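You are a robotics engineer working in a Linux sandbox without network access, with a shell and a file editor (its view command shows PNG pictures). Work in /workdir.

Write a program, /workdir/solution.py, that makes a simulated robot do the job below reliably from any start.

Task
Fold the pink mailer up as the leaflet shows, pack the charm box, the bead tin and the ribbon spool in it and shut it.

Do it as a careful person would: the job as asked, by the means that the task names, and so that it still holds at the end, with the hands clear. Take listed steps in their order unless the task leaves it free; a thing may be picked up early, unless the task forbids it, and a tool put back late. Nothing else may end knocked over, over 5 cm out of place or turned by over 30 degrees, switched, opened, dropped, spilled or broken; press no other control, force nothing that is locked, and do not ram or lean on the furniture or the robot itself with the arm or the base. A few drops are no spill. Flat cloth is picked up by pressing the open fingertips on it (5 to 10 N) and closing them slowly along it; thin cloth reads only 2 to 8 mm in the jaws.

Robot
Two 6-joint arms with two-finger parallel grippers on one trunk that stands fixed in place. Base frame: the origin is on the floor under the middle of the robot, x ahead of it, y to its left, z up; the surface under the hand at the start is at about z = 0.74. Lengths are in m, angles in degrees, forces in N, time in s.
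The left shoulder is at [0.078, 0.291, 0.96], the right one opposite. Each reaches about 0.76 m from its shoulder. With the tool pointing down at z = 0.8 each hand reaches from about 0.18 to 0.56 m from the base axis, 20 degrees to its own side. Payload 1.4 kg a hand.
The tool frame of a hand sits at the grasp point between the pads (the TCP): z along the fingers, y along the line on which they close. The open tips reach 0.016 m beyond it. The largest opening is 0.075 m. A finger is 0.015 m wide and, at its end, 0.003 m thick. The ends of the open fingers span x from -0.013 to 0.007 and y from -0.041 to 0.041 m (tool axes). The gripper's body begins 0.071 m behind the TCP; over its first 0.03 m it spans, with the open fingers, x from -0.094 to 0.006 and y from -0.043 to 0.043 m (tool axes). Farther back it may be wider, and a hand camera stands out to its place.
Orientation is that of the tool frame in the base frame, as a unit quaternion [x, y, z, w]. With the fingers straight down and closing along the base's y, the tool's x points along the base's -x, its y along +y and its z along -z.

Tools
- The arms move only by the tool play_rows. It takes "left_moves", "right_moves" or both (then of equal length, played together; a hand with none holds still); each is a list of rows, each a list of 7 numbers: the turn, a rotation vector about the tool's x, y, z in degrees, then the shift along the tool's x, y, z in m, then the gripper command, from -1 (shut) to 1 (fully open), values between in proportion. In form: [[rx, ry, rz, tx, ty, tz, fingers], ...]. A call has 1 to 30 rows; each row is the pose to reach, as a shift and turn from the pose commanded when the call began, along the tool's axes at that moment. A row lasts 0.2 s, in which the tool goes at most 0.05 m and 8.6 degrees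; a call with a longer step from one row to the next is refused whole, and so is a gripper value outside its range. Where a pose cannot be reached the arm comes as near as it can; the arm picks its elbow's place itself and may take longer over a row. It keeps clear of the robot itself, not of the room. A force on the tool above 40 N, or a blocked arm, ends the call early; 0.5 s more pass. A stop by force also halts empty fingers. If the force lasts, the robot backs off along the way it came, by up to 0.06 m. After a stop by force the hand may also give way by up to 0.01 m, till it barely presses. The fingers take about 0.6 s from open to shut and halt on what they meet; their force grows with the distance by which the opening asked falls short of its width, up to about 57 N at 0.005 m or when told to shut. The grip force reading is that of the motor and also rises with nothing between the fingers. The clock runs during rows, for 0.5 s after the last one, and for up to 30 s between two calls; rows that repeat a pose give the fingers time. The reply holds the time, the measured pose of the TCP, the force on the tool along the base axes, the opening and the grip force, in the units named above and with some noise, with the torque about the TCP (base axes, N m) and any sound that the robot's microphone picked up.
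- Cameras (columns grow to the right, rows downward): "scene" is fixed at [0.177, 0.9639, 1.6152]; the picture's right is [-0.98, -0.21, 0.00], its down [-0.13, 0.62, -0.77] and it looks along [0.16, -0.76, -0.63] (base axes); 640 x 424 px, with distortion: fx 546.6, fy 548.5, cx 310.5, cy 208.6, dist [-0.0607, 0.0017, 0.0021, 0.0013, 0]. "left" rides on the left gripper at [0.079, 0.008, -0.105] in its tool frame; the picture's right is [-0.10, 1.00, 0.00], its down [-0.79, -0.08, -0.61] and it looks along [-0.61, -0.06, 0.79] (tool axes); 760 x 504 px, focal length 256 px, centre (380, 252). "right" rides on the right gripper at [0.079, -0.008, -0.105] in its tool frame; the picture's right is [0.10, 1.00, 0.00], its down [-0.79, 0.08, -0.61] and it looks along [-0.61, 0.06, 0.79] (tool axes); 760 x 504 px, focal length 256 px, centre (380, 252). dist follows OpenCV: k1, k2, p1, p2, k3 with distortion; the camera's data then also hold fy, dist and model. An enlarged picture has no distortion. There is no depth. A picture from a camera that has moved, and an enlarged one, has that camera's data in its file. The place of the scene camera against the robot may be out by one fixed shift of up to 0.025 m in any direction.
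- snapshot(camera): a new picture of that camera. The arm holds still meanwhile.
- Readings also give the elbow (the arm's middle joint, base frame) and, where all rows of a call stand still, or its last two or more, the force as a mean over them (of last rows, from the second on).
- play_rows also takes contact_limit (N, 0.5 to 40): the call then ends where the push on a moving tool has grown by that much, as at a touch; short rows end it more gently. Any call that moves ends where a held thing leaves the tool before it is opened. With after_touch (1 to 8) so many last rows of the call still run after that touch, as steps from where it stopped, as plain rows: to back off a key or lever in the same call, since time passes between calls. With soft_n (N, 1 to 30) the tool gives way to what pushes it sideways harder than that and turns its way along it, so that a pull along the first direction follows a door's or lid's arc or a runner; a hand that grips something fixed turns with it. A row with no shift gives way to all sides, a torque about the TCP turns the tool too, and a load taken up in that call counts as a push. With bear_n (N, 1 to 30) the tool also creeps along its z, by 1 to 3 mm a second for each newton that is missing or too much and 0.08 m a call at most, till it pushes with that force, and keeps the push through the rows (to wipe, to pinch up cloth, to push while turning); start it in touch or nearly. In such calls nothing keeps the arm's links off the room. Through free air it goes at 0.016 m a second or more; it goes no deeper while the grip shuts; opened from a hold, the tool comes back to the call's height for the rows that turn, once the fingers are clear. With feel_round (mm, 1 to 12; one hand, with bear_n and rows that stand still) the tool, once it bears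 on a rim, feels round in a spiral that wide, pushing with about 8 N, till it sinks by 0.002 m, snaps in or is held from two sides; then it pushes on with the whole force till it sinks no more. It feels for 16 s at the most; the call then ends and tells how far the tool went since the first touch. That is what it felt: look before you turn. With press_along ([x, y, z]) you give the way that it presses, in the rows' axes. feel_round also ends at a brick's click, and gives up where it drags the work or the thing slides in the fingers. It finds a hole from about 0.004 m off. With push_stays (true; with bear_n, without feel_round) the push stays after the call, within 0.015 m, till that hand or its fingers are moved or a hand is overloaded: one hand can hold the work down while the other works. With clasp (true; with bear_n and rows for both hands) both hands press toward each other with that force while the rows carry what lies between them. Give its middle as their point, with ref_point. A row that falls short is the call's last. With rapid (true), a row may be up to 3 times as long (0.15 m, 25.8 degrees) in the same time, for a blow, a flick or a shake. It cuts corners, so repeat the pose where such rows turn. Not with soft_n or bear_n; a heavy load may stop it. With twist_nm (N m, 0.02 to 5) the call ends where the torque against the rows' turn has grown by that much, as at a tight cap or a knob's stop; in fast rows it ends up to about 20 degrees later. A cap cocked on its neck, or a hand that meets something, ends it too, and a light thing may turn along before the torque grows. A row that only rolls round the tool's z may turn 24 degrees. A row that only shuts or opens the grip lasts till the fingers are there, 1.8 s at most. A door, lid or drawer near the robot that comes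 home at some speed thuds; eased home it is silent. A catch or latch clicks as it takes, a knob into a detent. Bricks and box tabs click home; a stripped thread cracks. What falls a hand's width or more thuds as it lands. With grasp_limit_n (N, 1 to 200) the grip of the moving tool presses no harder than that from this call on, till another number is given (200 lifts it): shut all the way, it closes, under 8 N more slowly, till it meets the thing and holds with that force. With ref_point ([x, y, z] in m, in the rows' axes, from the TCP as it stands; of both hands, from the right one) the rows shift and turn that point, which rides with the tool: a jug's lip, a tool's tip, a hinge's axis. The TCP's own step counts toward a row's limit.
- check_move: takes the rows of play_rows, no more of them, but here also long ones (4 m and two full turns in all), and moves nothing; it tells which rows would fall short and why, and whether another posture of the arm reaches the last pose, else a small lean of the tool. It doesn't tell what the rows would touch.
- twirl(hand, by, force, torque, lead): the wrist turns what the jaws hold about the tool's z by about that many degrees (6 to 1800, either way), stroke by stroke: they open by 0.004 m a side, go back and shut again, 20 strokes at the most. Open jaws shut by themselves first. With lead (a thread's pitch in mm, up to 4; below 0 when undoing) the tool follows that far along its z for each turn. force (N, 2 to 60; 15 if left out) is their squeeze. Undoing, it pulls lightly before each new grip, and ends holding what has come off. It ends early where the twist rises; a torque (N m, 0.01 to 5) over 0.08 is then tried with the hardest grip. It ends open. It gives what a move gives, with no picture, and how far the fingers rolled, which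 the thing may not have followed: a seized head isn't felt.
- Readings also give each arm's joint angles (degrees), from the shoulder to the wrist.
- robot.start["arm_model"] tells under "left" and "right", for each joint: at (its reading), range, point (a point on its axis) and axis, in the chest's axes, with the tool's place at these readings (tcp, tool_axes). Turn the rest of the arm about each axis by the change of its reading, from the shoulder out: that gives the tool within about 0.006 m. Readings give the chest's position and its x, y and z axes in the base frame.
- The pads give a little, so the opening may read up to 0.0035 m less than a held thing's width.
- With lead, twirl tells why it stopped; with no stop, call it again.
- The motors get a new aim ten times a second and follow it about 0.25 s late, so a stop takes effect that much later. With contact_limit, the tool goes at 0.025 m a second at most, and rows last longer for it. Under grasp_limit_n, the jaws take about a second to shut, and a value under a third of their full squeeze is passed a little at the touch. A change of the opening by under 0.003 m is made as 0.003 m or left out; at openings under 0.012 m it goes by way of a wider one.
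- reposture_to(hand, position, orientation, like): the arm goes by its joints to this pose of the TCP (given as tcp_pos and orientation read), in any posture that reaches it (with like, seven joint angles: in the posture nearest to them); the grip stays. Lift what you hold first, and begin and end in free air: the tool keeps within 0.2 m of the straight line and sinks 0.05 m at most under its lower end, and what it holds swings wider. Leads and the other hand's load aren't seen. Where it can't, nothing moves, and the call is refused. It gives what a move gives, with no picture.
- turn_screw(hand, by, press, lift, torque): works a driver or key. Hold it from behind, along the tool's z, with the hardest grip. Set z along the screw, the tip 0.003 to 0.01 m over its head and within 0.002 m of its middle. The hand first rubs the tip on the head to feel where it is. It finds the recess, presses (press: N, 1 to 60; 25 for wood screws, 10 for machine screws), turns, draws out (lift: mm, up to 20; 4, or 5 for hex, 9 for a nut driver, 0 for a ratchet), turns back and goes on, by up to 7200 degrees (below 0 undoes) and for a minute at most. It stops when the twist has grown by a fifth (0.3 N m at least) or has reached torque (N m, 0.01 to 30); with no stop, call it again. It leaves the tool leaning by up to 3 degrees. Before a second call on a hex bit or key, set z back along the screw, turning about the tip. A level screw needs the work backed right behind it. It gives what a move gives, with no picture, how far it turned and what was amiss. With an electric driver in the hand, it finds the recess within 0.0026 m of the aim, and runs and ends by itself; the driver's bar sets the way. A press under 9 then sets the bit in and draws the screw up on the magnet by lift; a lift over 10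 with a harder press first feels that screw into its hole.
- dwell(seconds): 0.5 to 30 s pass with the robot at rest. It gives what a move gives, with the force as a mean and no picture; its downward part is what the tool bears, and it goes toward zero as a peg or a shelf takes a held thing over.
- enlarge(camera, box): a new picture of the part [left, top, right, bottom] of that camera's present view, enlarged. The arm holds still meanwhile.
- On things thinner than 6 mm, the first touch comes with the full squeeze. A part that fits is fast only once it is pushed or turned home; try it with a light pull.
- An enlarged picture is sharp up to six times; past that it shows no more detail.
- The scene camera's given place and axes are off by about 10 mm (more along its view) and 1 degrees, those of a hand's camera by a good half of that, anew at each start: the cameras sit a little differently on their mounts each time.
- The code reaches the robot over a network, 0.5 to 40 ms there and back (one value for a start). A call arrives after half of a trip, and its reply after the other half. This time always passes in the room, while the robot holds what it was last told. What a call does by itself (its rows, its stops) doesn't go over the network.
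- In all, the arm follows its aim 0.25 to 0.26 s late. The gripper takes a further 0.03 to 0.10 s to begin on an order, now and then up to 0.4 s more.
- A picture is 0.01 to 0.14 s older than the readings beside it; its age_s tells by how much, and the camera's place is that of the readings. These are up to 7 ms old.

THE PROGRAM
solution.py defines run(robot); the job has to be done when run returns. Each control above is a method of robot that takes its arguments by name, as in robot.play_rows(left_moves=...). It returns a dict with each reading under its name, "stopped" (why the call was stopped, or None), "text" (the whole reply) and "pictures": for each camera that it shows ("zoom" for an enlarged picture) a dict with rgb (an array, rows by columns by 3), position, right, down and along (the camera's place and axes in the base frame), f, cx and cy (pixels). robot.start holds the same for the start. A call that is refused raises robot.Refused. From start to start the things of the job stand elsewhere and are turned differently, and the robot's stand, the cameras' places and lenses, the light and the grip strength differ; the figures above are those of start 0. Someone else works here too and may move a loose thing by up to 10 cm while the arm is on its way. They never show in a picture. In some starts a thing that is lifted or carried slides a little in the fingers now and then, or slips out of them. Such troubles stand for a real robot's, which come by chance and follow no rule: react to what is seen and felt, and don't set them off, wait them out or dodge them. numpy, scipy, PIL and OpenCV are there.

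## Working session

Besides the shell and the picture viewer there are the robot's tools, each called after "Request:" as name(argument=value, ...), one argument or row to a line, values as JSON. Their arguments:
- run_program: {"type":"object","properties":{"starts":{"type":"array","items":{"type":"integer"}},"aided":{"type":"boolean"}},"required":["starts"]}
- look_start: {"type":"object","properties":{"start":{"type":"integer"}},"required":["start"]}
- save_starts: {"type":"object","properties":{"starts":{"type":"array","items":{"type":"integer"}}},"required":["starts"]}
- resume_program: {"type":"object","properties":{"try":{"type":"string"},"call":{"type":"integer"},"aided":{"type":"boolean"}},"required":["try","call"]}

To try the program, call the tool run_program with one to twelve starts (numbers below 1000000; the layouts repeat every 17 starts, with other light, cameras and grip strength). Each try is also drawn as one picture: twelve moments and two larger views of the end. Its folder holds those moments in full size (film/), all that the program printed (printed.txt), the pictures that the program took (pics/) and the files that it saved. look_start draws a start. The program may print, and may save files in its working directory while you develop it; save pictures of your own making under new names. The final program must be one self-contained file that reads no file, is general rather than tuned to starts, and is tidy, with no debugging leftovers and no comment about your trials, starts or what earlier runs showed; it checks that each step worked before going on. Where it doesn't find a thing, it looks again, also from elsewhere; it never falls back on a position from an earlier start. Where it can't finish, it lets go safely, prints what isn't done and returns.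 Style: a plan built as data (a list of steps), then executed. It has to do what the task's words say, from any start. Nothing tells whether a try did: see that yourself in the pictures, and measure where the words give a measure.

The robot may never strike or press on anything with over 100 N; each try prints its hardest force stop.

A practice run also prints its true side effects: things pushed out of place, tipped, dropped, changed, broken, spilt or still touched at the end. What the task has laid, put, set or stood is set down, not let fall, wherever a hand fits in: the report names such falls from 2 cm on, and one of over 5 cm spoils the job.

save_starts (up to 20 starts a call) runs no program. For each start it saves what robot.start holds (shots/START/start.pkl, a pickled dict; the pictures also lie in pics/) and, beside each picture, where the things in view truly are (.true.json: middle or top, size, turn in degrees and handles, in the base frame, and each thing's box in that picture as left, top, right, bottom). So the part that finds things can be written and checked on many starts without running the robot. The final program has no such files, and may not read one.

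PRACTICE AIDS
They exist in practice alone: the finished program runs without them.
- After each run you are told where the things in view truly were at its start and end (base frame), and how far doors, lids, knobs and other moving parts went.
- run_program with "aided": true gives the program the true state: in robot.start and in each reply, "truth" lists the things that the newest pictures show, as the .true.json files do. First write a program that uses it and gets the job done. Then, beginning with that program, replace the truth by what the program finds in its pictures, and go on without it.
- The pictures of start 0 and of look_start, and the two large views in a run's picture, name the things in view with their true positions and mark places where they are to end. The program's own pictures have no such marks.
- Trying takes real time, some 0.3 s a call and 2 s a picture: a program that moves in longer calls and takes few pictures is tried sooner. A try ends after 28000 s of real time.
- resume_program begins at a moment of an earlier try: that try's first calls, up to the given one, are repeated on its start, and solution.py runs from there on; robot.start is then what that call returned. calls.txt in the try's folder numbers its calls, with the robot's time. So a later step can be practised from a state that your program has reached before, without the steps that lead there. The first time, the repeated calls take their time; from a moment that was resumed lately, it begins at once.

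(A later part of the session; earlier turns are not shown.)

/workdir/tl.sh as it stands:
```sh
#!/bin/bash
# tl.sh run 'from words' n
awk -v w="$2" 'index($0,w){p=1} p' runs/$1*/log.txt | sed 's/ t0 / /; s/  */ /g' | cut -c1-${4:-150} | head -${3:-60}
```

```bash
cd /workdir; ./tl.sh 099_start59 '== tuck' 80 200
```

```text
== tuck the flap in #1 call 827 t=796
829 prop_lid:65 l[-58 146 100] e[2 0 0] f[1.1 -1 0.3] w0.0 r[-133 -385 215] e[1 -1 -1] f[0.1 -0 -0.6] w20.2 |1,-1,0 LID=29 TF=-8
832 prop_lid:66 l[-30 67 72] e[-2 -3 1] f[0.8 -1.3 -0.4] w0.0 |1,-1,0 
834 prop_lid:67 l[-24 65 67] e[-1 -1 1] f[0.5 -1.1 -2.9] w0.0 |5,-3,-1 
836 prop_lid:68 l[-26 65 62] e[0 -1 3] f[0.3 -0.7 -12] w0.0 |5,-3,-1 LWT=86 LIW=93
838 tuck:105 r[14 -183 285] e[-1 1 2] f[-0.1 -0.1 0.5] w20.2 |5,-3,-1 
 seen (0.476,-0.091,-10.0) LID=31 TF=-10 LLW=89 RLW=86 q0.95 0s ERR -0.6,3.1,-0.3 LWT=-7 LIW=8 LLW=5
841 bend_flap:89 r[47 28 248] e[2 2 0] f[0.1 -0.1 0.1] w65.6 |1,-3,0 LWT=89 LIW=90
843 bend_flap:90 r[31 31 197] e[0 -1 -1] f[-0.1 0 -0.1] w65.6 |1,-3,0 TF=-6
845 bend_flap:91 r[23 32 192] e[-3 -2 -5] f[-1.5 -0.2 -0.7] w65.3 |1,-3,0 LWT=95 LIW=85 TF=-3
847 bend_flap:91 r[22 30 191] e[-13 0 -10] f[-3.1 -0.2 -1.4] w65.3 |1,-3,0 TF=-1
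849 bend_flap:91 r[19 30 189] e[-10 0 -9] f[-4 -0.1 -2.6] w65.0 |0,-3,-0 
851 bend_flap:91 r[15 28 188] e[-6 2 -8] f[-4.2 0.3 -3.7] w65.0 |-3,-5,-2 TF=3
853 bend_flap:91 r[-13 29 168] e[12 1 4] f[-1.4 -0 -3.2] w65.3 |-3,-5,-2 LLW=88 RLW=88 LID=44 TF=10
855 bend_flap:93 r[-13 29 175] e[1 1 6] f[-0.8 -0.3 1.2] w65.6 |-3,-5,-2 TF=2
857 bend_flap:95 r[-19 30 169] e[-4 0 -1] f[-1.3 0.2 -3.5] w65.3 |-3,-5,-2 TF=15
859 bend_flap:95 r[-20 29 168] e[-7 0 -10] f[-0.9 0.3 -5.5] w65.3 |-3,-5,-2 TF=17
861 bend_flap:95 r[-22 29 165] e[-5 1 -7] f[-1.4 -0.1 -6.3] w65.3 |-3,-5,-2 TF=21
863 bend_flap:95 r[-22 29 165] e[-5 1 -7] f[-1.6 -0.1 -6.8] w65.3 |-3,-5,-2 
865 bend_flap:95 r[-24 29 155] e[-4 1 -7] f[0.5 0.1 -7.8] w65.3 |-3,-5,-2 TF=40
867 bend_flap:95 r[-24 29 150] e[-3 1 -2] f[0.2 -0.2 -7.6] w65.3 |-3,-5,-2 TF=48
869 bend_flap:95 r[-20 29 137] e[-5 1 0] f[1.1 -0 -5.5] w65.3 |-3,-5,-2 TF=73
871 bend_flap:95 r[-16 29 130] e[-5 1 -2] f[1.9 0.2 -4] w65.6 |-3,-5,-2 TF=89
873 bend_flap:95 r[-12 30 124] e[-4 0 -3] f[2.3 0.2 -2.9] w65.6 |-3,-5,-2 TF=100
875 bend_flap:95 r[-8 30 121] e[-2 0 -5] f[2.7 0.3 -2.9] w65.6 |-3,-5,-2 TF=107
877 bend_flap:98 r[-7 30 118] e[-3 0 -3] f[3.6 0.3 -3.3] w57.9 |-3,-5,-2 TF=115
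879 bend_flap:98 r[-11 28 111] e[1 2 2] f[2.7 0.1 -2] w49.9 |-3,-5,-2 TF=118
881 bend_flap:99 r[-10 28 107] e[1 2 4] f[-0.2 -0.2 -1.8] w41.3 |-3,-5,-2 TF=129
883 tuck:108 l[-63 154 101] e[1 1 0] f[0.2 0 0.8] w0.0 |-3,-4,-2 
885 tuck:112 r[-13 28 104] e[0 2 1] f[-0.2 -0.2 -1] w41.3 |-3,-4,-2 LID=47
887 tuck:112 r[-16 28 98] e[0 2 0] f[-0.1 -0.1 -2.1] w41.3 |-3,-4,-2 LID=51
889 tuck:112 r[-19 28 92] e[0 2 -1] f[1.2 0.7 -3.6] w41.3 |-3,-4,-2 LID=56
891 tuck:112 r[-23 28 81] e[1 2 2] f[1.4 0.4 -5.6] w41.3 |-3,-4,-2 LID=64
893 tuck:112 r[-30 28 74] e[3 1 4] f[0.3 0.1 -6.5] w42.6 |-3,-4,-1 LID=71 TF=121
895 tuck:112 r[-35 28 70] e[2 1 6] f[-0.3 0.1 -7.1] w49.9 |-3,-4,-1 FW=88 LID=78 TF=103
897 tuck:112 r[-35 28 67] e[-3 2 5] f[-1.4 0.2 -6.2] w55.7 |-4,-4,-1 LID=81 TF=97
899 tuck:112 r[-34 29 65] e[-8 1 4] f[-2 0.1 -4.2] w61.4 |-6,-4,-1 FW=87 LID=86 TF=93
901 tuck:112 r[-34 30 66] e[-9 0 -1] f[-1.7 0.3 -3.4] w61.8 |-6,-4,-1 FW=89
903 tuck:114 r[-35 30 64] e[-8 0 1] f[-1.6 0.2 -9.7] w61.4 |-6,-4,-1 LID=88
905 tuck:115 r[-43 29 119] e[0 1 1] f[-0.4 0 1] w61.8 |-6,-4,-1 
 seen (0.468,-0.091,-10.7) LID=95 TF=103 q0.99 1s ERR -1.4,2.0,0.0 LWT=-14 LIW=14 LID=7 TF=11
The mailer is folded, packed and shut.
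```

```bash
cd /workdir; for s in 34 38 49 52 54 55 56 57 59 61 64 66; do echo "--- $s"; grep -E "^==|Trouble" runs/099_start$s/log.txt | sed -E 's/\(call.*//; s/^== //' | cut -c1-60 | awk '{printf "%s | ", $0} END{print ""}' | sed 's/  */ /g' | cut -c1-900; done
```

```text
--- 34
find the mailer #1 call 0 t=0 | find the tray #1 call 105 t=86 | slide the blank between the hands #1 call 115 t=93 | pry the front of the blank up #1 call 130 t=110 | start the back crease #1 call 161 t=139 | fold the front wall up #1 call 187 t=175 | fold the back wall up #1 call 211 t=211 | turn the mailer square to the robot #1 call 250 t=262 | fold the right ears in #1 call 269 t=281 | fold the left ears in #1 call 316 t=347 | stand both walls upright #1 call 363 t=408 | roll the right side wall over and lock it #1 call 398 t=443 | roll the left side wall over and lock it #1 call 478 t=502 | bring the box to the tray #1 call 578 t=576 | pack the charm box #1 call 601 t=597 | pack the bead tin #1 call 647 t=637 | Trouble as it went to pack the bead tin: stopped in row 1 (l | pack the bead tin #2 call 676 t=661 | pack the ribbon spool #1 call 724 t=700 | bring the box between the hand
--- 38
find the mailer #1 call 0 t=0 | find the tray #1 call 105 t=86 | slide the blank between the hands #1 call 115 t=98 | pry the front of the blank up #1 call 130 t=115 | start the back crease #1 call 161 t=147 | fold the front wall up #1 call 187 t=183 | fold the back wall up #1 call 211 t=219 | turn the mailer square to the robot #1 call 250 t=269 | fold the right ears in #1 call 269 t=288 | fold the left ears in #1 call 316 t=355 | stand both walls upright #1 call 363 t=417 | roll the right side wall over and lock it #1 call 398 t=452 | roll the left side wall over and lock it #1 call 480 t=515 | bring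 the box to the tray #1 call 562 t=578 | pack the charm box #1 call 585 t=596 | pack the bead tin #1 call 631 t=637 | pack the ribbon spool #1 call 679 t=679 | pack the ribbon spool #2 call 712 t=708 | bring the box between the hands #1 call 760 t=749 | fold the lid's wings in #1 call 783 t
--- 49
find the mailer #1 call 0 t=0 | find the tray #1 call 105 t=82 | slide the blank between the hands #1 call 115 t=90 | pry the front of the blank up #1 call 130 t=106 | start the back crease #1 call 161 t=137 | fold the front wall up #1 call 187 t=172 | fold the back wall up #1 call 211 t=207 | turn the mailer square to the robot #1 call 250 t=258 | fold the right ears in #1 call 269 t=277 | fold the left ears in #1 call 316 t=343 | stand both walls upright #1 call 363 t=406 | roll the right side wall over and lock it #1 call 398 t=441 | roll the left side wall over and lock it #1 call 498 t=515 | bring the box to the tray #1 call 582 t=579 | pack the charm box #1 call 605 t=598 | pack the bead tin #1 call 651 t=640 | pack the ribbon spool #1 call 699 t=682 | pack the charm box #2 call 745 t=723 | bring the box between the hands #1 call 757 t=735 | fold the lid's wings in #1 call 780 t=75
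--- 52
find the mailer #1 call 0 t=0 | find the tray #1 call 105 t=81 | slide the blank between the hands #1 call 115 t=90 | slide the blank between the hands #2 call 130 t=105 | pry the front of the blank up #1 call 145 t=120 | start the back crease #1 call 176 t=151 | fold the front wall up #1 call 202 t=185 | fold the back wall up #1 call 226 t=220 | turn the mailer square to the robot #1 call 265 t=270 | fold the right ears in #1 call 284 t=289 | fold the left ears in #1 call 331 t=355 | stand both walls upright #1 call 378 t=415 | roll the right side wall over and lock it #1 call 413 t=449 | roll the left side wall over and lock it #1 call 503 t=513 | bring the box to the tray #1 call 601 t=582 | pack the charm box #1 call 624 t=602 | pack the charm box #2 call 672 t=642 | pack the bead tin #1 call 684 t=654 | pack the ribbon spool #1 call 732 t=693 | pack the ribbon spool #2 call 778 t=73
--- 54
find the mailer #1 call 0 t=0 | find the tray #1 call 105 t=86 | slide the blank between the hands #1 call 112 t=90 | slide the blank between the hands #2 call 127 t=107 | pry the front of the blank up #1 call 142 t=123 | start the back crease #1 call 173 t=152 | fold the front wall up #1 call 199 t=186 | fold the back wall up #1 call 223 t=221 | turn the mailer square to the robot #1 call 262 t=271 | fold the right ears in #1 call 281 t=290 | fold the left ears in #1 call 328 t=355 | stand both walls upright #1 call 375 t=415 | roll the right side wall over and lock it #1 call 410 t=448 | roll the left side wall over and lock it #1 call 500 t=514 | bring the box to the tray #1 call 586 t=578 | pack the charm box #1 call 609 t=598 | pack the bead tin #1 call 655 t=636 | pack the ribbon spool #1 call 701 t=674 | bring the box between the hands #1 call 745 t=710 | fold the lid's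 wings in #
--- 55
find the mailer #1 call 0 t=0 | find the tray #1 call 105 t=88 | slide the blank between the hands #1 call 115 t=97 | pry the front of the blank up #1 call 130 t=114 | start the back crease #1 call 161 t=145 | fold the front wall up #1 call 187 t=181 | fold the front wall up #2 call 211 t=216 | Trouble as it went to fold the front wall up: the right hand | fold the back wall up #1 call 226 t=231 | turn the mailer square to the robot #1 call 265 t=279 | fold the right ears in #1 call 284 t=298 | fold the left ears in #1 call 335 t=368 | stand both walls upright #1 call 382 t=428 | roll the right side wall over and lock it #1 call 417 t=463 | roll the left side wall over and lock it #1 call 497 t=520 | bring the box to the tray #1 call 579 t=583 | pack the charm box #1 call 602 t=601 | pack the bead tin #1 call 650 t=643 | pack the ribbon spool #1 call 698 t=684 | pack the ribbon spool #2 
--- 56
find the mailer #1 call 0 t=0 | find the tray #1 call 105 t=86 | slide the blank between the hands #1 call 115 t=94 | pry the front of the blank up #1 call 130 t=109 | start the back crease #1 call 161 t=140 | fold the front wall up #1 call 187 t=175 | fold the back wall up #1 call 211 t=211 | turn the mailer square to the robot #1 call 250 t=262 | fold the right ears in #1 call 269 t=282 | fold the left ears in #1 call 320 t=353 | stand both walls upright #1 call 367 t=415 | roll the right side wall over and lock it #1 call 402 t=450 | roll the left side wall over and lock it #1 call 500 t=522 | bring the box to the tray #1 call 590 t=591 | pack the charm box #1 call 613 t=611 | pack the charm box #2 call 663 t=657 | pack the bead tin #1 call 710 t=691 | pack the ribbon spool #1 call 758 t=732 | bring the box between the hands #1 call 806 t=774 | fold the lid's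 wings in #1 call 829 t=79
--- 57
find the mailer #1 call 0 t=0 | find the tray #1 call 105 t=84 | slide the blank between the hands #1 call 115 t=91 | slide the blank between the hands #2 call 130 t=108 | pry the front of the blank up #1 call 145 t=122 | start the back crease #1 call 176 t=152 | fold the front wall up #1 call 202 t=188 | fold the back wall up #1 call 226 t=223 | turn the mailer square to the robot #1 call 265 t=274 | fold the right ears in #1 call 284 t=294 | fold the left ears in #1 call 335 t=363 | stand both walls upright #1 call 382 t=425 | roll the right side wall over and lock it #1 call 417 t=460 | roll the left side wall over and lock it #1 call 503 t=527 | bring the box to the tray #1 call 595 t=596 | pack the charm box #1 call 618 t=618 | pack the bead tin #1 call 666 t=659 | pack the ribbon spool #1 call 712 t=698 | bring the box between the hands #1 call 758 t=738 | fold the lid's wings in #
--- 59
find the mailer #1 call 0 t=0 | find the tray #1 call 105 t=88 | slide the blank between the hands #1 call 115 t=94 | slide the blank between the hands #2 call 130 t=110 | pry the front of the blank up #1 call 145 t=126 | start the back crease #1 call 176 t=155 | fold the front wall up #1 call 202 t=190 | fold the back wall up #1 call 226 t=225 | turn the mailer square to the robot #1 call 265 t=275 | fold the right ears in #1 call 284 t=295 | fold the left ears in #1 call 331 t=360 | stand both walls upright #1 call 378 t=420 | roll the right side wall over and lock it #1 call 413 t=454 | roll the left side wall over and lock it #1 call 497 t=516 | bring the box to the tray #1 call 581 t=580 | pack the charm box #1 call 604 t=600 | pack the bead tin #1 call 652 t=639 | pack the ribbon spool #1 call 698 t=678 | bring the box between the hands #1 call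 746 t=718 | fold the lid's wings in #
--- 61
find the mailer #1 call 0 t=0 | find the tray #1 call 105 t=82 | slide the blank between the hands #1 call 115 t=89 | pry the front of the blank up #1 call 130 t=105 | pry the front of the blank up #2 call 161 t=135 | start the back crease #1 call 192 t=166 | fold the front wall up #1 call 218 t=200 | fold the back wall up #1 call 242 t=235 | turn the mailer square to the robot #1 call 281 t=286 | fold the right ears in #1 call 300 t=305 | fold the left ears in #1 call 351 t=373 | stand both walls upright #1 call 398 t=434 | roll the right side wall over and lock it #1 call 433 t=468 | roll the left side wall over and lock it #1 call 535 t=545 | bring the box to the tray #1 call 619 t=608 | pack the charm box #1 call 642 t=628 | pack the bead tin #1 call 688 t=668 | pack the ribbon spool #1 call 739 t=707 | bring the box between the hands #1 call 785 t=745 | fold the lid's wings in #1 ca
--- 64
find the mailer #1 call 0 t=0 | find the tray #1 call 105 t=82 | slide the blank between the hands #1 call 115 t=89 | pry the front of the blank up #1 call 130 t=105 | start the back crease #1 call 161 t=135 | fold the front wall up #1 call 187 t=169 | fold the back wall up #1 call 211 t=204 | turn the mailer square to the robot #1 call 250 t=254 | fold the right ears in #1 call 269 t=273 | fold the left ears in #1 call 320 t=341 | stand both walls upright #1 call 367 t=401 | roll the right side wall over and lock it #1 call 402 t=435 | roll the left side wall over and lock it #1 call 484 t=495 | bring the box to the tray #1 call 578 t=564 | pack the charm box #1 call 601 t=585 | pack the bead tin #1 call 649 t=627 | pack the ribbon spool #1 call 697 t=668 | bring the box between the hands #1 call 745 t=709 | fold the lid's wings in #1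 call 768 t=728 | tuck the flap in #1 call 826 t=789 
--- 66
find the mailer #1 call 0 t=0 | find the tray #1 call 105 t=86 | slide the blank between the hands #1 call 115 t=94 | pry the front of the blank up #1 call 130 t=110 | start the back crease #1 call 161 t=141 | fold the front wall up #1 call 187 t=176 | fold the back wall up #1 call 211 t=212 | turn the mailer square to the robot #1 call 250 t=263 | fold the right ears in #1 call 269 t=282 | fold the left ears in #1 call 316 t=350 | stand both walls upright #1 call 363 t=413 | roll the right side wall over and lock it #1 call 398 t=448 | roll the left side wall over and lock it #1 call 498 t=525 | bring the box to the tray #1 call 580 t=588 | pack the charm box #1 call 603 t=608 | pack the bead tin #1 call 651 t=652 | Trouble as it went to pack the bead tin: stopped in row 2 (l | pack the bead tin #2 call 680 t=680 | Trouble as it went to pack the bead tin: stopped in row 16 ( | pack the 
```

```bash
cd /workdir; for s in 34 38 49 52 54 55 56 57 59 61 64 66; do echo "--- $s"; tail -9 runs/099_start$s/log.txt | sed 's/ t0 / /; s/  */ /g' | cut -c1-150 | tail -8; done
```

```text
--- 34
921 tuck:112 r[-37 28 69] e[3 2 7] f[-0.7 -0.3 -5] w50.8 |-2,-4,-1 FW=88 LID=78 TF=101
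923 tuck:112 r[-37 28 69] e[-2 1 4] f[-1.1 0.1 -3.9] w55.9 |-4,-4,-1 LID=80 TF=98
925 tuck:112 r[-39 29 70] e[-4 1 -1] f[-1 0.2 -3.5] w62.1 |-4,-4,-1 
927 tuck:112 r[-40 29 65] e[-3 1 0] f[-0.8 0.4 -3.3] w62.1 |-4,-4,-1 LID=88 TF=92
929 tuck:114 r[-41 28 60] e[-2 1 5] f[-0.9 0.2 -9.3] w62.1 |-4,-4,-1 LID=91 TF=88
931 tuck:115 r[-43 30 120] e[0 -1 0] f[-0.1 0.1 -0.2] w62.1 |-4,-4,-1 
 seen (0.469,-0.092,-10.1) LID=92 TF=85 q0.99 1s ERR -1.6,2.0,0.3 LWT=-13 LIW=13
The mailer is folded, packed and shut.
--- 38
911 tuck:112 r[-35 31 72] e[2 -1 3] f[-0.2 -0.3 -5.2] w50.1 |-3,-5,-5 LID=76 TF=101
913 tuck:112 r[-39 31 71] e[0 -1 2] f[-0.5 -0.2 -5] w56.1 |-3,-5,-5 LID=79 TF=99
915 tuck:112 r[-41 31 69] e[-1 -1 1] f[-0.7 -0.2 -3.8] w62.1 |-3,-5,-5 LID=84 TF=95
917 tuck:112 r[-41 31 66] e[-2 -1 -1] f[-0.7 -0.1 -3.4] w62.1 |-3,-5,-5 LID=87 TF=92
919 tuck:114 r[-42 30 61] e[-1 -1 4] f[-0.6 -0.1 -9.3] w62.1 |-3,-5,-5 LID=91 TF=88
921 tuck:115 r[-43 29 120] e[0 1 0] f[-0.1 0.3 -0.2] w62.1 |-3,-5,-5 
 seen (0.457,-0.128,-15.3) LID=92 TF=83 q0.98 1s ERR -0.3,0.5,-0.2 LWT=-14 RLW=-8 TF=-6 LIW=14
The mailer is folded, packed and shut.
--- 49
906 tuck:112 r[-37 28 71] e[3 1 5] f[-0.4 -0.2 -4] w49.5 |0,-2,-2 LID=77 TF=100
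908 tuck:112 r[-40 28 70] e[1 2 2] f[-0.7 -0.1 -3.1] w55.8 |0,-2,-2 LID=79 TF=99
910 tuck:112 r[-41 29 71] e[-2 1 -2] f[-0.4 0.4 -3.7] w62.0 |0,-2,-2 LID=81
912 tuck:112 r[-42 29 65] e[-2 1 0] f[-0.6 0.2 -3.4] w62.0 |0,-2,-2 FW=89 LID=87 TF=92
914 tuck:114 r[-43 29 60] e[0 1 5] f[-0.6 0 -9.3] w62.0 |0,-2,-2 LID=91 TF=88
916 tuck:115 r[-44 28 119] e[1 1 1] f[-0.4 -0.1 1.1] w61.6 |0,-3,-2 
 seen (0.464,-0.092,-12.8) LID=93 TF=82 q0.98 1s ERR -2.2,0.8,0.3 LWT=-13 LIW=14 RLW=-6 TF=-6
The mailer is folded, packed and shut.
--- 52
943 tuck:112 r[-33 29 74] e[0 0 2] f[-0.3 0.1 -4.8] w48.5 |0,-2,-0 LID=74 TF=105
945 tuck:112 r[-37 29 70] e[-2 0 2] f[-0.8 -0 -4.5] w55.9 |0,-2,-0 LID=79 TF=99
947 tuck:112 r[-40 30 69] e[-3 0 1] f[-0.9 0.1 -4.2] w61.8 |0,-2,-0 LID=83 TF=96
949 tuck:112 r[-40 29 65] e[-3 0 0] f[-0.9 0.2 -3.7] w61.8 |0,-2,-0 FW=89 LID=88 TF=92
951 tuck:114 r[-41 28 60] e[-2 1 5] f[-0.8 0.2 -9.5] w61.8 |-1,-3,-0 LID=91 TF=88
953 tuck:115 r[-44 29 118] e[1 1 2] f[-0.1 0.3 0.3] w61.8 |-1,-3,-1 
 seen (0.470,-0.089,-11.6) LID=92 TF=83 q0.98 1s ERR -1.0,0.5,0.5 LWT=-14 LIW=14 RLW=-5 TF=-6
The mailer is folded, packed and shut.
--- 54
894 tuck:112 r[-37 30 71] e[3 -1 4] f[0.3 -0 -5.2] w48.6 |-4,-8,-6 LID=76 TF=104
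896 tuck:112 r[-37 31 69] e[-2 -2 3] f[-0.8 -0.3 -4.4] w55.6 |-4,-8,-6 FW=90 LID=80 TF=98
898 tuck:112 r[-39 31 68] e[-4 -1 1] f[-1.3 -0.4 -2.8] w61.9 |-4,-8,-6 LID=83 TF=96
900 tuck:112 r[-39 31 68] e[-4 -2 -3] f[-1 0 -2.9] w61.9 |-4,-8,-6 LID=85 TF=94
902 tuck:114 r[-40 30 61] e[-3 0 4] f[-0.9 0.1 -9.7] w61.6 |-4,-8,-6 LID=91 TF=88
904 tuck:115 r[-45 32 120] e[2 -2 0] f[0.3 0.1 -0.6] w61.6 |-4,-8,-6 
 seen (0.463,-0.089,-15.9) LID=93 TF=109 q0.99 1s ERR -2.0,2.1,0.4 LIW=14 LWT=-13 RLW=-5 TF=21
The mailer is folded, packed and shut.
--- 55
928 tuck:112 r[-35 31 73] e[1 -1 2] f[-0.1 -0.1 -4.2] w48.1 |2,-2,-1 LID=75 TF=101
930 tuck:112 r[-40 30 71] e[1 0 2] f[-0.3 -0.1 -4.1] w56.2 |1,-3,-0 LID=80 TF=99
932 tuck:112 r[-42 30 70] e[-1 0 -1] f[-0.2 0.3 -4.7] w62.3 |1,-3,-0 LID=82 TF=97
934 tuck:112 r[-42 30 65] e[-1 0 0] f[-0.4 0.2 -4.8] w62.3 |1,-3,-0 FW=89 LID=88 TF=91
936 tuck:114 r[-43 30 61] e[0 0 4] f[-0.3 0.2 -10.2] w62.3 |1,-3,-0 LID=91 TF=88
938 tuck:115 r[-43 33 121] e[0 -3 -1] f[0.1 -0 -0.8] w62.1 |1,-3,-0 
 seen (0.461,-0.126,-11.7) LID=92 TF=83 q0.98 1s ERR -1.0,0.5,-0.1 LWT=-13 LIW=13 RLW=-5 TF=-6
The mailer is folded, packed and shut.
--- 56
955 tuck:112 r[-34 30 77] e[1 -1 -1] f[0.6 0.3 -5.3] w49.8 |3,0,-0 LID=72 TF=103
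957 tuck:112 r[-39 30 69] e[1 0 4] f[-1 -0.4 -3.5] w55.9 |3,0,-0 LID=82 TF=97
959 tuck:112 r[-41 30 70] e[-2 0 -1] f[-0.9 -0.2 -2.8] w62.1 |5,0,-1 
961 tuck:112 r[-40 30 68] e[-3 0 -3] f[-0.7 0.1 -2.8] w62.1 |5,0,-1 FW=89 LID=86 TF=93
963 tuck:114 r[-43 30 61] e[0 0 4] f[-0.6 -0 -9.5] w62.1 |4,-0,-1 LID=91 TF=88
965 tuck:115 r[-44 31 121] e[1 -1 -2] f[0.2 0 -0.5] w62.1 |4,-0,-1 
 seen (0.469,-0.092,-12.0) LID=94 TF=82 q0.98 1s ERR -1.8,0.3,0.1 LWT=-13 RLW=-5 TF=-6 LIW=14
The mailer is folded, packed and shut.
--- 57
909 tuck:112 r[-35 29 72] e[1 1 3] f[-0.3 -0 -4.5] w48.4 |-2,-6,-4 LID=75 TF=104
911 tuck:112 r[-38 30 71] e[0 0 1] f[-0.6 -0 -4.5] w56.5 |-2,-6,-3 LID=78 TF=100
913 tuck:112 r[-41 30 70] e[-2 0 0] f[-0.8 -0.1 -3.9] w62.6 |-2,-6,-3 LID=82 TF=97
915 tuck:112 r[-41 30 65] e[-2 0 -1] f[-0.6 0.2 -3.9] w62.5 |-2,-6,-3 FW=89 LID=88 TF=92
917 tuck:114 r[-41 30 61] e[-2 0 4] f[-0.7 0.1 -9.5] w62.5 |-2,-6,-3 LID=91 TF=88
919 tuck:115 r[-43 30 119] e[0 0 0] f[0.2 0.5 -1] w62.5 |-2,-6,-3 
 seen (0.464,-0.094,-15.5) LID=92 TF=91 q0.98 1s ERR -2.1,0.2,-0.1 LWT=-13 LIW=14
The mailer is folded, packed and shut.
--- 59
895 tuck:112 r[-35 28 70] e[2 1 6] f[-0.3 0.1 -7.1] w49.9 |-3,-4,-1 FW=88 LID=78 TF=103
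897 tuck:112 r[-35 28 67] e[-3 2 5] f[-1.4 0.2 -6.2] w55.7 |-4,-4,-1 LID=81 TF=97
899 tuck:112 r[-34 29 65] e[-8 1 4] f[-2 0.1 -4.2] w61.4 |-6,-4,-1 FW=87 LID=86 TF=93
901 tuck:112 r[-34 30 66] e[-9 0 -1] f[-1.7 0.3 -3.4] w61.8 |-6,-4,-1 FW=89
903 tuck:114 r[-35 30 64] e[-8 0 1] f[-1.6 0.2 -9.7] w61.4 |-6,-4,-1 LID=88
905 tuck:115 r[-43 29 119] e[0 1 1] f[-0.4 0 1] w61.8 |-6,-4,-1 
 seen (0.468,-0.091,-10.7) LID=95 TF=103 q0.99 1s ERR -1.4,2.0,0.0 LWT=-14 LIW=14 LID=7 TF=11
The mailer is folded, packed and shut.
--- 61
930 tuck:112 r[-35 29 71] e[2 1 5] f[-0.2 0.1 -5.5] w48.4 |1,-3,1 FW=90 LID=76 TF=101
932 tuck:112 r[-35 29 70] e[-3 0 3] f[-1.5 -0.3 -4.1] w56.6 |-0,-3,0 LID=78 TF=99
934 tuck:112 r[-37 29 70] e[-5 1 0] f[-1.3 0.2 -3.8] w61.6 |-0,-3,0 LID=81 TF=97
936 tuck:112 r[-38 29 64] e[-5 0 1] f[-1.6 -0.1 -2.1] w61.6 |-0,-3,0 LID=88 TF=92
938 tuck:114 r[-39 28 60] e[-5 1 5] f[-1.2 0.3 -9.3] w61.6 |-0,-3,0 LID=91 TF=88
940 tuck:115 r[-43 29 117] e[0 0 3] f[-0.2 0.2 0.5] w61.6 |-0,-3,0 
 seen (0.473,-0.089,-9.9) LID=92 TF=83 q0.99 1s ERR -2.1,2.2,0.3 LIW=14 LWT=-13 TF=-6
The mailer is folded, packed and shut.
--- 64
894 tuck:112 r[-34 30 75] e[0 0 1] f[0.1 0.3 -3.5] w50.8 |3,-1,-0 LID=73 TF=102
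896 tuck:112 r[-37 30 72] e[-2 0 0] f[-0.6 0.1 -3.6] w55.9 |3,-1,-0 LID=77 TF=100
898 tuck:112 r[-39 31 71] e[-4 -1 -1] f[-0.8 0.1 -4.2] w62.1 |3,-1,-0 LID=81 TF=98
900 tuck:112 r[-40 31 65] e[-4 -1 0] f[-1 -0 -3.9] w62.1 |3,-1,-0 FW=89 LID=87 TF=92
902 tuck:114 r[-41 30 60] e[-3 0 5] f[-1 -0 -9.1] w62.1 |3,-1,0 LID=91 TF=88
904 tuck:115 r[-43 30 118] e[0 0 2] f[-0.1 0.2 0.3] w61.9 |3,-1,0 
 seen (0.475,-0.089,-10.0) LID=92 TF=83 q0.98 1s ERR -1.7,0.5,0.1 LIW=13 LWT=-13 RLW=-9 TF=-6 LLW=5
The mailer is folded, packed and shut.
--- 66
954 tuck:112 r[-35 28 73] e[1 2 3] f[-0.5 0 -3.6] w48.4 |2,-2,1 LID=75 TF=102
956 tuck:112 r[-38 28 73] e[-1 1 -1] f[-0 0.6 -4.7] w56.4 |2,-2,1 LID=77 TF=100
958 tuck:112 r[-41 29 69] e[-2 1 0] f[-1 0 -3.9] w62.6 |2,-2,1 LID=83 TF=96
960 tuck:112 r[-40 28 66] e[-3 1 -2] f[-0.7 0.4 -4.1] w62.6 |2,-2,1 FW=89 LID=87 TF=93
962 tuck:114 r[-41 28 60] e[-2 1 5] f[-0.8 0.2 -9.7] w62.6 |2,-2,1 LID=91 TF=88
964 tuck:115 r[-44 29 120] e[1 0 0] f[-0.1 0.1 0.1] w62.4 |2,-2,1 
 seen (0.475,-0.082,-8.1) LID=92 TF=89 q0.98 1s ERR -0.8,1.2,0.0 LWT=-14 LIW=14 RLW=-6
The mailer is folded, packed and shut.
```

```bash
cd /workdir; cat src/g_bench.py; ls runs/099_start59 | head -50
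```

```text
# ---------------------------------------------------------------- what the hands can do to the mailer

PARKED = {"left": downward((0.28, 0.33, 0.97)), "right": downward((0.28, -0.45, 0.97))}

# Where on the table the arms do each step best: x, y, heading, and what of the mailer lies flat meanwhile.
CROSS, BOX = rectangle(0.06, 0.222), rectangle(0.065, 0.095)
STATIONS = {"pry": (0.375, -0.195, -26, OUTLINE),
            "fold": (0.375, -0.12, -65, OUTLINE[OUTLINE[:, 0] > -0.06]),
            "right ears": (0.375, -0.195, -9, CROSS),
            "left ears": (0.36, -0.195, -3, CROSS),
            "right side": (0.362, -0.195, 4, CROSS),
            "left side": (0.368, -0.185, -2, BOX),
            "pack": (0.33, -0.035, -12, np.array(mirrored([(0.11, 0.14), (0.06, 0.14), (-0.065, 0.1)]))),
            "wings": (0.33, -0.08, 13, BOX),
            "shut": (0.468, -0.095, -11, BOX)}


def grip(x, y, lean, flip):
    """The tool's pose in a panel's axes, with its tips at x, y. Without lean (toward y) they point at the crease."""
    z = np.array([-cos(lean), sin(lean), 0])
    R = np.column_stack([np.cross(flip * Z, z), flip * Z, z])
    return pose(R, np.array([x, y, 0]) - R @ TIP)


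class Bench(Rig):
    """The robot at the mailer, whose pose is self.M. Points, directions and forces are given in the mailer's axes."""

    def __init__(self, robot):
        super().__init__(robot)
        self.M, self.angles = None, {}
        self.sure = False                         # whether the last look bore that out
        self.doubted = None                       # its pose when a glance last told that it had been moved
        self.rolled, self.latched = set(), set()  # the sides that have been rolled over, and those whose tabs have clicked in
        self.holder = None                        # the hand that holds the mailer down, and its force
        self.busy = dict.fromkeys(SIDES, False)   # the hands that are at the mailer
        self.tray, self.edge = None, None         # the tray's pose, and an x at which there is table for certain
        self.tries, self.attempt = Counter(), 1

    def demand(self, condition, otherwise):
        if not condition:
            raise Trouble(otherwise)

    def manages(self, what, action, *arguments):
        try:
            action(*arguments)
        except (Trouble, self.robot.Refused) as trouble:
            print(f"Trouble as it went to {what}: {trouble}")
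            return False
        return True

    def perform(self, step):
        """Try a step, take the hands off if it goes wrong, and look at what has come of it."""
        self.tries[step.what] += 1
        self.attempt = self.tries[step.what]
        if not self.manages(step.what, step.action, self):
            self.manages("let go", self.stand_off)
        if self.M is not None and not self.manages("look", self.see, step.outcome):
            self.manages("raise the hands", self.rise)
            self.manages("look", self.see, step.outcome)

    def angle(self, name):
        return self.angles.get(name, 0.0)

    def vec(self, v):
        return np.asarray(v, float) @ self.M[:3, :3].T

    def panel(self, name, changes=None):
        """A panel's pose in the mailer's axes, with some creases at other angles than they have now."""
        return fold({**self.angles, **(changes or {})})[name]

    def place(self, name, changes=None, M=None):
        return (self.M if M is None else M) @ self.panel(name, changes)

    def hand(self, point, z, x, at=TIP):
        """The tool's pose that has its point `at` on `point`, its z along z and its x about along x."""
        R = frame(z, x)
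        return self.M @ pose(R, np.asarray(point, float) - R @ at)

    def off(self, T, by):
        return shifted(T, self.vec(by))

    # looking

    def viewpoint(self, side, target, offsets, askance=0):
        """A pose from which the camera faces the target, past the fingers: from the first offset (back, outward, up)
        that is in easy reach."""
        arm, best = self.arms[side], (-np.inf, None)
        for ahead, aside, up in offsets:
            sight = np.array([ahead, -SIGN[side] * aside, -up])
            for swivel, turn in product((0, 30, -30, 60), (askance, -askance)):
                R = frame(sight, rot(Z, SIGN[side] * swivel) @ (sight * (-1, -1, 0))) @ rot(X, turn) @ rot(Y, 19)
                T = pose(R, target - sight - R @ arm.mount[:3, 3])
                room = min(arm.room(T), 500 * (T[0, 3] - 0.2))
                if room > 12:
                    return T
                best = max(best, (room, T), key=lambda pair: pair[0])
        return best[1]

    def lookout(self, side, higher=0.0):
        offsets = product((0.13, 0.2, 0.07), (0.26 - higher, 0.33), (0.31 + higher, 0.26))
        return self.viewpoint(side, app(self.M, (0.04, 0, 0.04)), offsets, 16)

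    def see(self, outcome=None):
        """Bring the free hands to their lookouts and find the mailer's pose and its creases' angles anew; if in doubt,
        or if it has gone far, once more. The outcome holds the angles that creases were meant to take since the last look."""
        free = [side for side in SIDES if not self.busy[side]]
        for higher, margin in ((0, 0.04), (0.05, 0.15)):
            self.move({side: self.arms[side].swing([self.lookout(side, higher)]) for side in free}, step=0.04, linger=1)
            expected, around = self.M, np.vstack([self.outline(), self.outline(outcome)])
            self.estimate([self.look_at(side, around, margin) for side in free], outcome or {})
            if self.sure and apart(expected, self.M)[0] < 0.05:
                return

    def glance(self, side):
        """Make sure, from where the hand is, that the mailer has not been moved in the meantime.
        If a good look has just shown such an alarm to be false, this view is not asked again."""
        doubted, self.doubted = self.doubted, None
        if (doubted is None or apart(doubted, self.M)[0] > 0.007) and not in_place(self.look(side), self.M, self.angles):
            self.doubted = self.M
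            raise Trouble("the mailer has been moved")

    def outline(self, changes=None):
        return np.vstack([app(self.M @ T, PANELS[name].corners) for name, T in fold({**self.angles, **(changes or {})}).items()])

    def look_at(self, side, points, margin):
        """A picture enlarged to the surroundings of these points."""
        arm = self.arms[side]
        local = app(inv(arm.pose @ arm.mount), points)
        depth = np.maximum(local[:, 2:], 0.05)
        pixels, pad = arm.centre + arm.focal * local[:, :2] / depth, arm.focal * margin / depth
        low, high = (pixels - pad).min(0), (pixels + pad).max(0)
        half = arm.centre * min(1, ((high - low) / 2 / arm.centre).max())
        middle = np.clip((low + high) / 2, half, 2 * arm.centre - half)
        return self.look(side, np.r_[middle - half, middle + half].astype(int).tolist())

    def estimate(self, pictures, outcome):
        self.M, self.angles, agreement = track(pictures, self.M, self.angles, outcome, self.locked())
        self.sure = agreement > 0.75

    def locked(self):
        """The creases that cannot move, or cannot be seen any more."""
        names = [name for side in self.latched for name in side_wall(side)]
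        return names + END_WALLS * (len(self.latched) == 2) + WINGS * int(self.angle("lid") > 45)

    # moving

    def clear(self, M, outline):
        """The pose M, as much farther to the right as it takes for the outline to stay clear of the tray."""
        points = edge_marks(np.c_[outline, 0 * outline[:, 0]])[0]
        while np.linalg.norm(np.maximum(np.abs(app(inv(self.tray) @ M, points)[:, :2]) - TRAY_HALF, 0), axis=1).min() < 0.012:
            M = shifted(M, -0.005 * Y)
        return M

    def station(self, name):
        x, y, yaw, outline = STATIONS[name]
        return self.clear(on_table(max(x, self.edge + (0.12 if name == "pry" else 0.055)), y, yaw), outline)

    def is_at(self, name, distance=0.02, angle=6):
        return max(np.divide(apart(self.M, self.station(name)), (distance, angle))) < 1

    def route(self, name):
        goal = self.station(name)
        count = int(max(np.divide(apart(self.M, goal), (0.01, 4)))) + 1
        return [self.clear(between(self.M, goal, (k + 1) / count), STATIONS[name][3]) for k in range(count)]

    def carry(self, station):
        """Slide the mailer to a station with the hands that are at it."""
        if self.is_at(station, 0.006, 2):
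            return
        way, held = self.route(station), {side: inv(self.M) @ self.arms[side].aim for side in SIDES if self.busy[side]}
        self.move({side: [M @ G for M in [self.M, *way]] for side, G in held.items()}, dict.fromkeys(held, -1 * Z), step=0.025, linger=1)
        self.M = way[-1]
        if self.holder:
            self.press(self.holder[0], self.arms[self.holder[0]].aim, self.holder[1])

    def come(self, side, goals, opening):
        """Take a hand through these poses. The other one, unless it is at work on the mailer, makes room."""
        goals = {side: np.reshape(goals, (-1, 4, 4))}
        if not self.busy[OTHER[side]]:
            goals[OTHER[side]] = [PARKED[OTHER[side]]]
        self.arms[side].opening = opening
        self.move({side: self.arms[side].swing(poses) for side, poses in goals.items()}, linger=1)

    def approach(self, side, goals, opening):
        self.come(side, goals, opening)
        if not any(self.busy.values()):
            self.glance(side)
        self.busy[side] = True

    def leave(self, side, path, **options):
        self.go(side, path, **options)
        self.busy[side] = False
        if self.holder and self.holder[0] == side:
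            self.holder = None

    def press(self, side, T, force):
        """Hold the mailer down with the hand at this pose."""
        self.go(side, T, -force * Z, step=0.015, linger=1)
        self.holder = side, force

    def work(self, side, path, pushes=0.0, opening=None, **options):
        """Move one hand, pushing as told; a hand that holds the mailer down leans against that push."""
        if opening is not None:
            self.arms[side].opening = opening
        path = np.reshape(path, (-1, 4, 4))
        paths, pushes = {side: path}, {side: self.vec(np.broadcast_to(pushes, (len(path), 3)))}
        if self.holder and self.holder[0] != side:
            other, force = self.holder
            paths[other], pushes[other] = self.arms[other].aim, -force * Z - 0.5 * pushes[side][-1] * (1, 1, 0)
        self.move(paths, pushes, **options)

    def lag(self, side, direction):
        """By how much the fingertips are short of their aim, in this direction."""
        return (app(self.arms[side].aim, TIP) - app(self.arms[side].pose, TIP)) @ self.vec(direction)

    def insist(self, side, stages, least, most):
        """Go to each stage's pose, pushing in its direction as hard as it takes, within limits."""
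        for T, direction in stages:
            for _ in range(3):
                force = np.clip(self.arms[side].felt() @ self.vec(direction), least, most)
                self.work(side, T, force * direction, step=0.015)
                if self.lag(side, direction) < 0.005 or force == most:
                    break

    def pinch(self, side, name, G, run_up=0.05, opening=0.04):
        T = self.place(name) @ G
        early = shifted(back(T, run_up + 0.02), 0.03 * Z)
        self.approach(side, [early] * int(self.arms[side].room(early) > 3) + [back(T, run_up)], opening)
        self.go(side, T, step=0.02, linger=1)
        self.demand(0.0012 < self.fingers(side, 0, grasp_limit_n=200) < 0.005, f"the {side} hand has missed the {name}")

    def let_go(self, side, run_up=0.07, opening=0.04):
        arm = self.arms[side]
        self.go(side, arm.aim)
        self.fingers(side, opening)
        self.leave(side, back(arm.aim, run_up))

    def stand_off(self):
        """Take the hands off whatever they are at, out along their fingers and up."""
        for side in sorted(SIDES, key=lambda side: bool(self.holder) and self.holder[0] == side):
            arm = self.arms[side]
            if not self.busy[side]:
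                continue
            self.manages("ease off", self.go, side, arm.pose)
            if self.width(side) > 0.001:
                self.manages("open the hand", self.fingers, side, min(self.width(side) + 0.015, 0.075))
            for distance, rise in ((0.06, 0.05), (0.06, 0.0), (0.03, 0.03), (0.0, 0.05)):
                out = back(arm.aim, distance)
                if self.manages("draw back", self.go, side, [out, shifted(out, rise * Z)]):
                    break
        self.busy, self.holder = dict.fromkeys(SIDES, False), None

    def rise(self):
        for side, arm in self.arms.items():
            self.manages("raise a hand", self.go, side, [back(arm.pose, 0.04), shifted(back(arm.pose, 0.04), 0.06 * Z)])


calls.txt
data_0105_box.pkl
data_0115_box.pkl
data_0130_box.pkl
data_0145_box.pkl
data_0176_box.pkl
data_0202_box.pkl
data_0226_box.pkl
data_0238_box.pkl
data_0265_box.pkl
data_0284_box.pkl
data_0296_box.pkl
data_0308_box.pkl
data_0331_box.pkl
data_0347_box.pkl
data_0359_box.pkl
data_0378_box.pkl
data_0390_box.pkl
data_0413_box.pkl
data_0427_box.pkl
data_0497_box.pkl
data_0509_box.pkl
data_0581_box.pkl
data_0604_box.pkl
data_0648_box.pkl
data_0652_box.pkl
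data_0694_box.pkl
data_0698_box.pkl
data_0742_box.pkl
data_0746_box.pkl
data_0769_box.pkl
data_0781_box.pkl
data_0806_box.pkl
data_0827_box.pkl
data_0839_box.pkl
data_0909_box.pkl
film
film.png
log.txt
pics
printed.txt
solution.py
state_0000.pkl
state_0105.pkl
state_0115.pkl
state_0130.pkl
state_0145.pkl
state_0176.pkl
state_0202.pkl
state_0226.pkl
```

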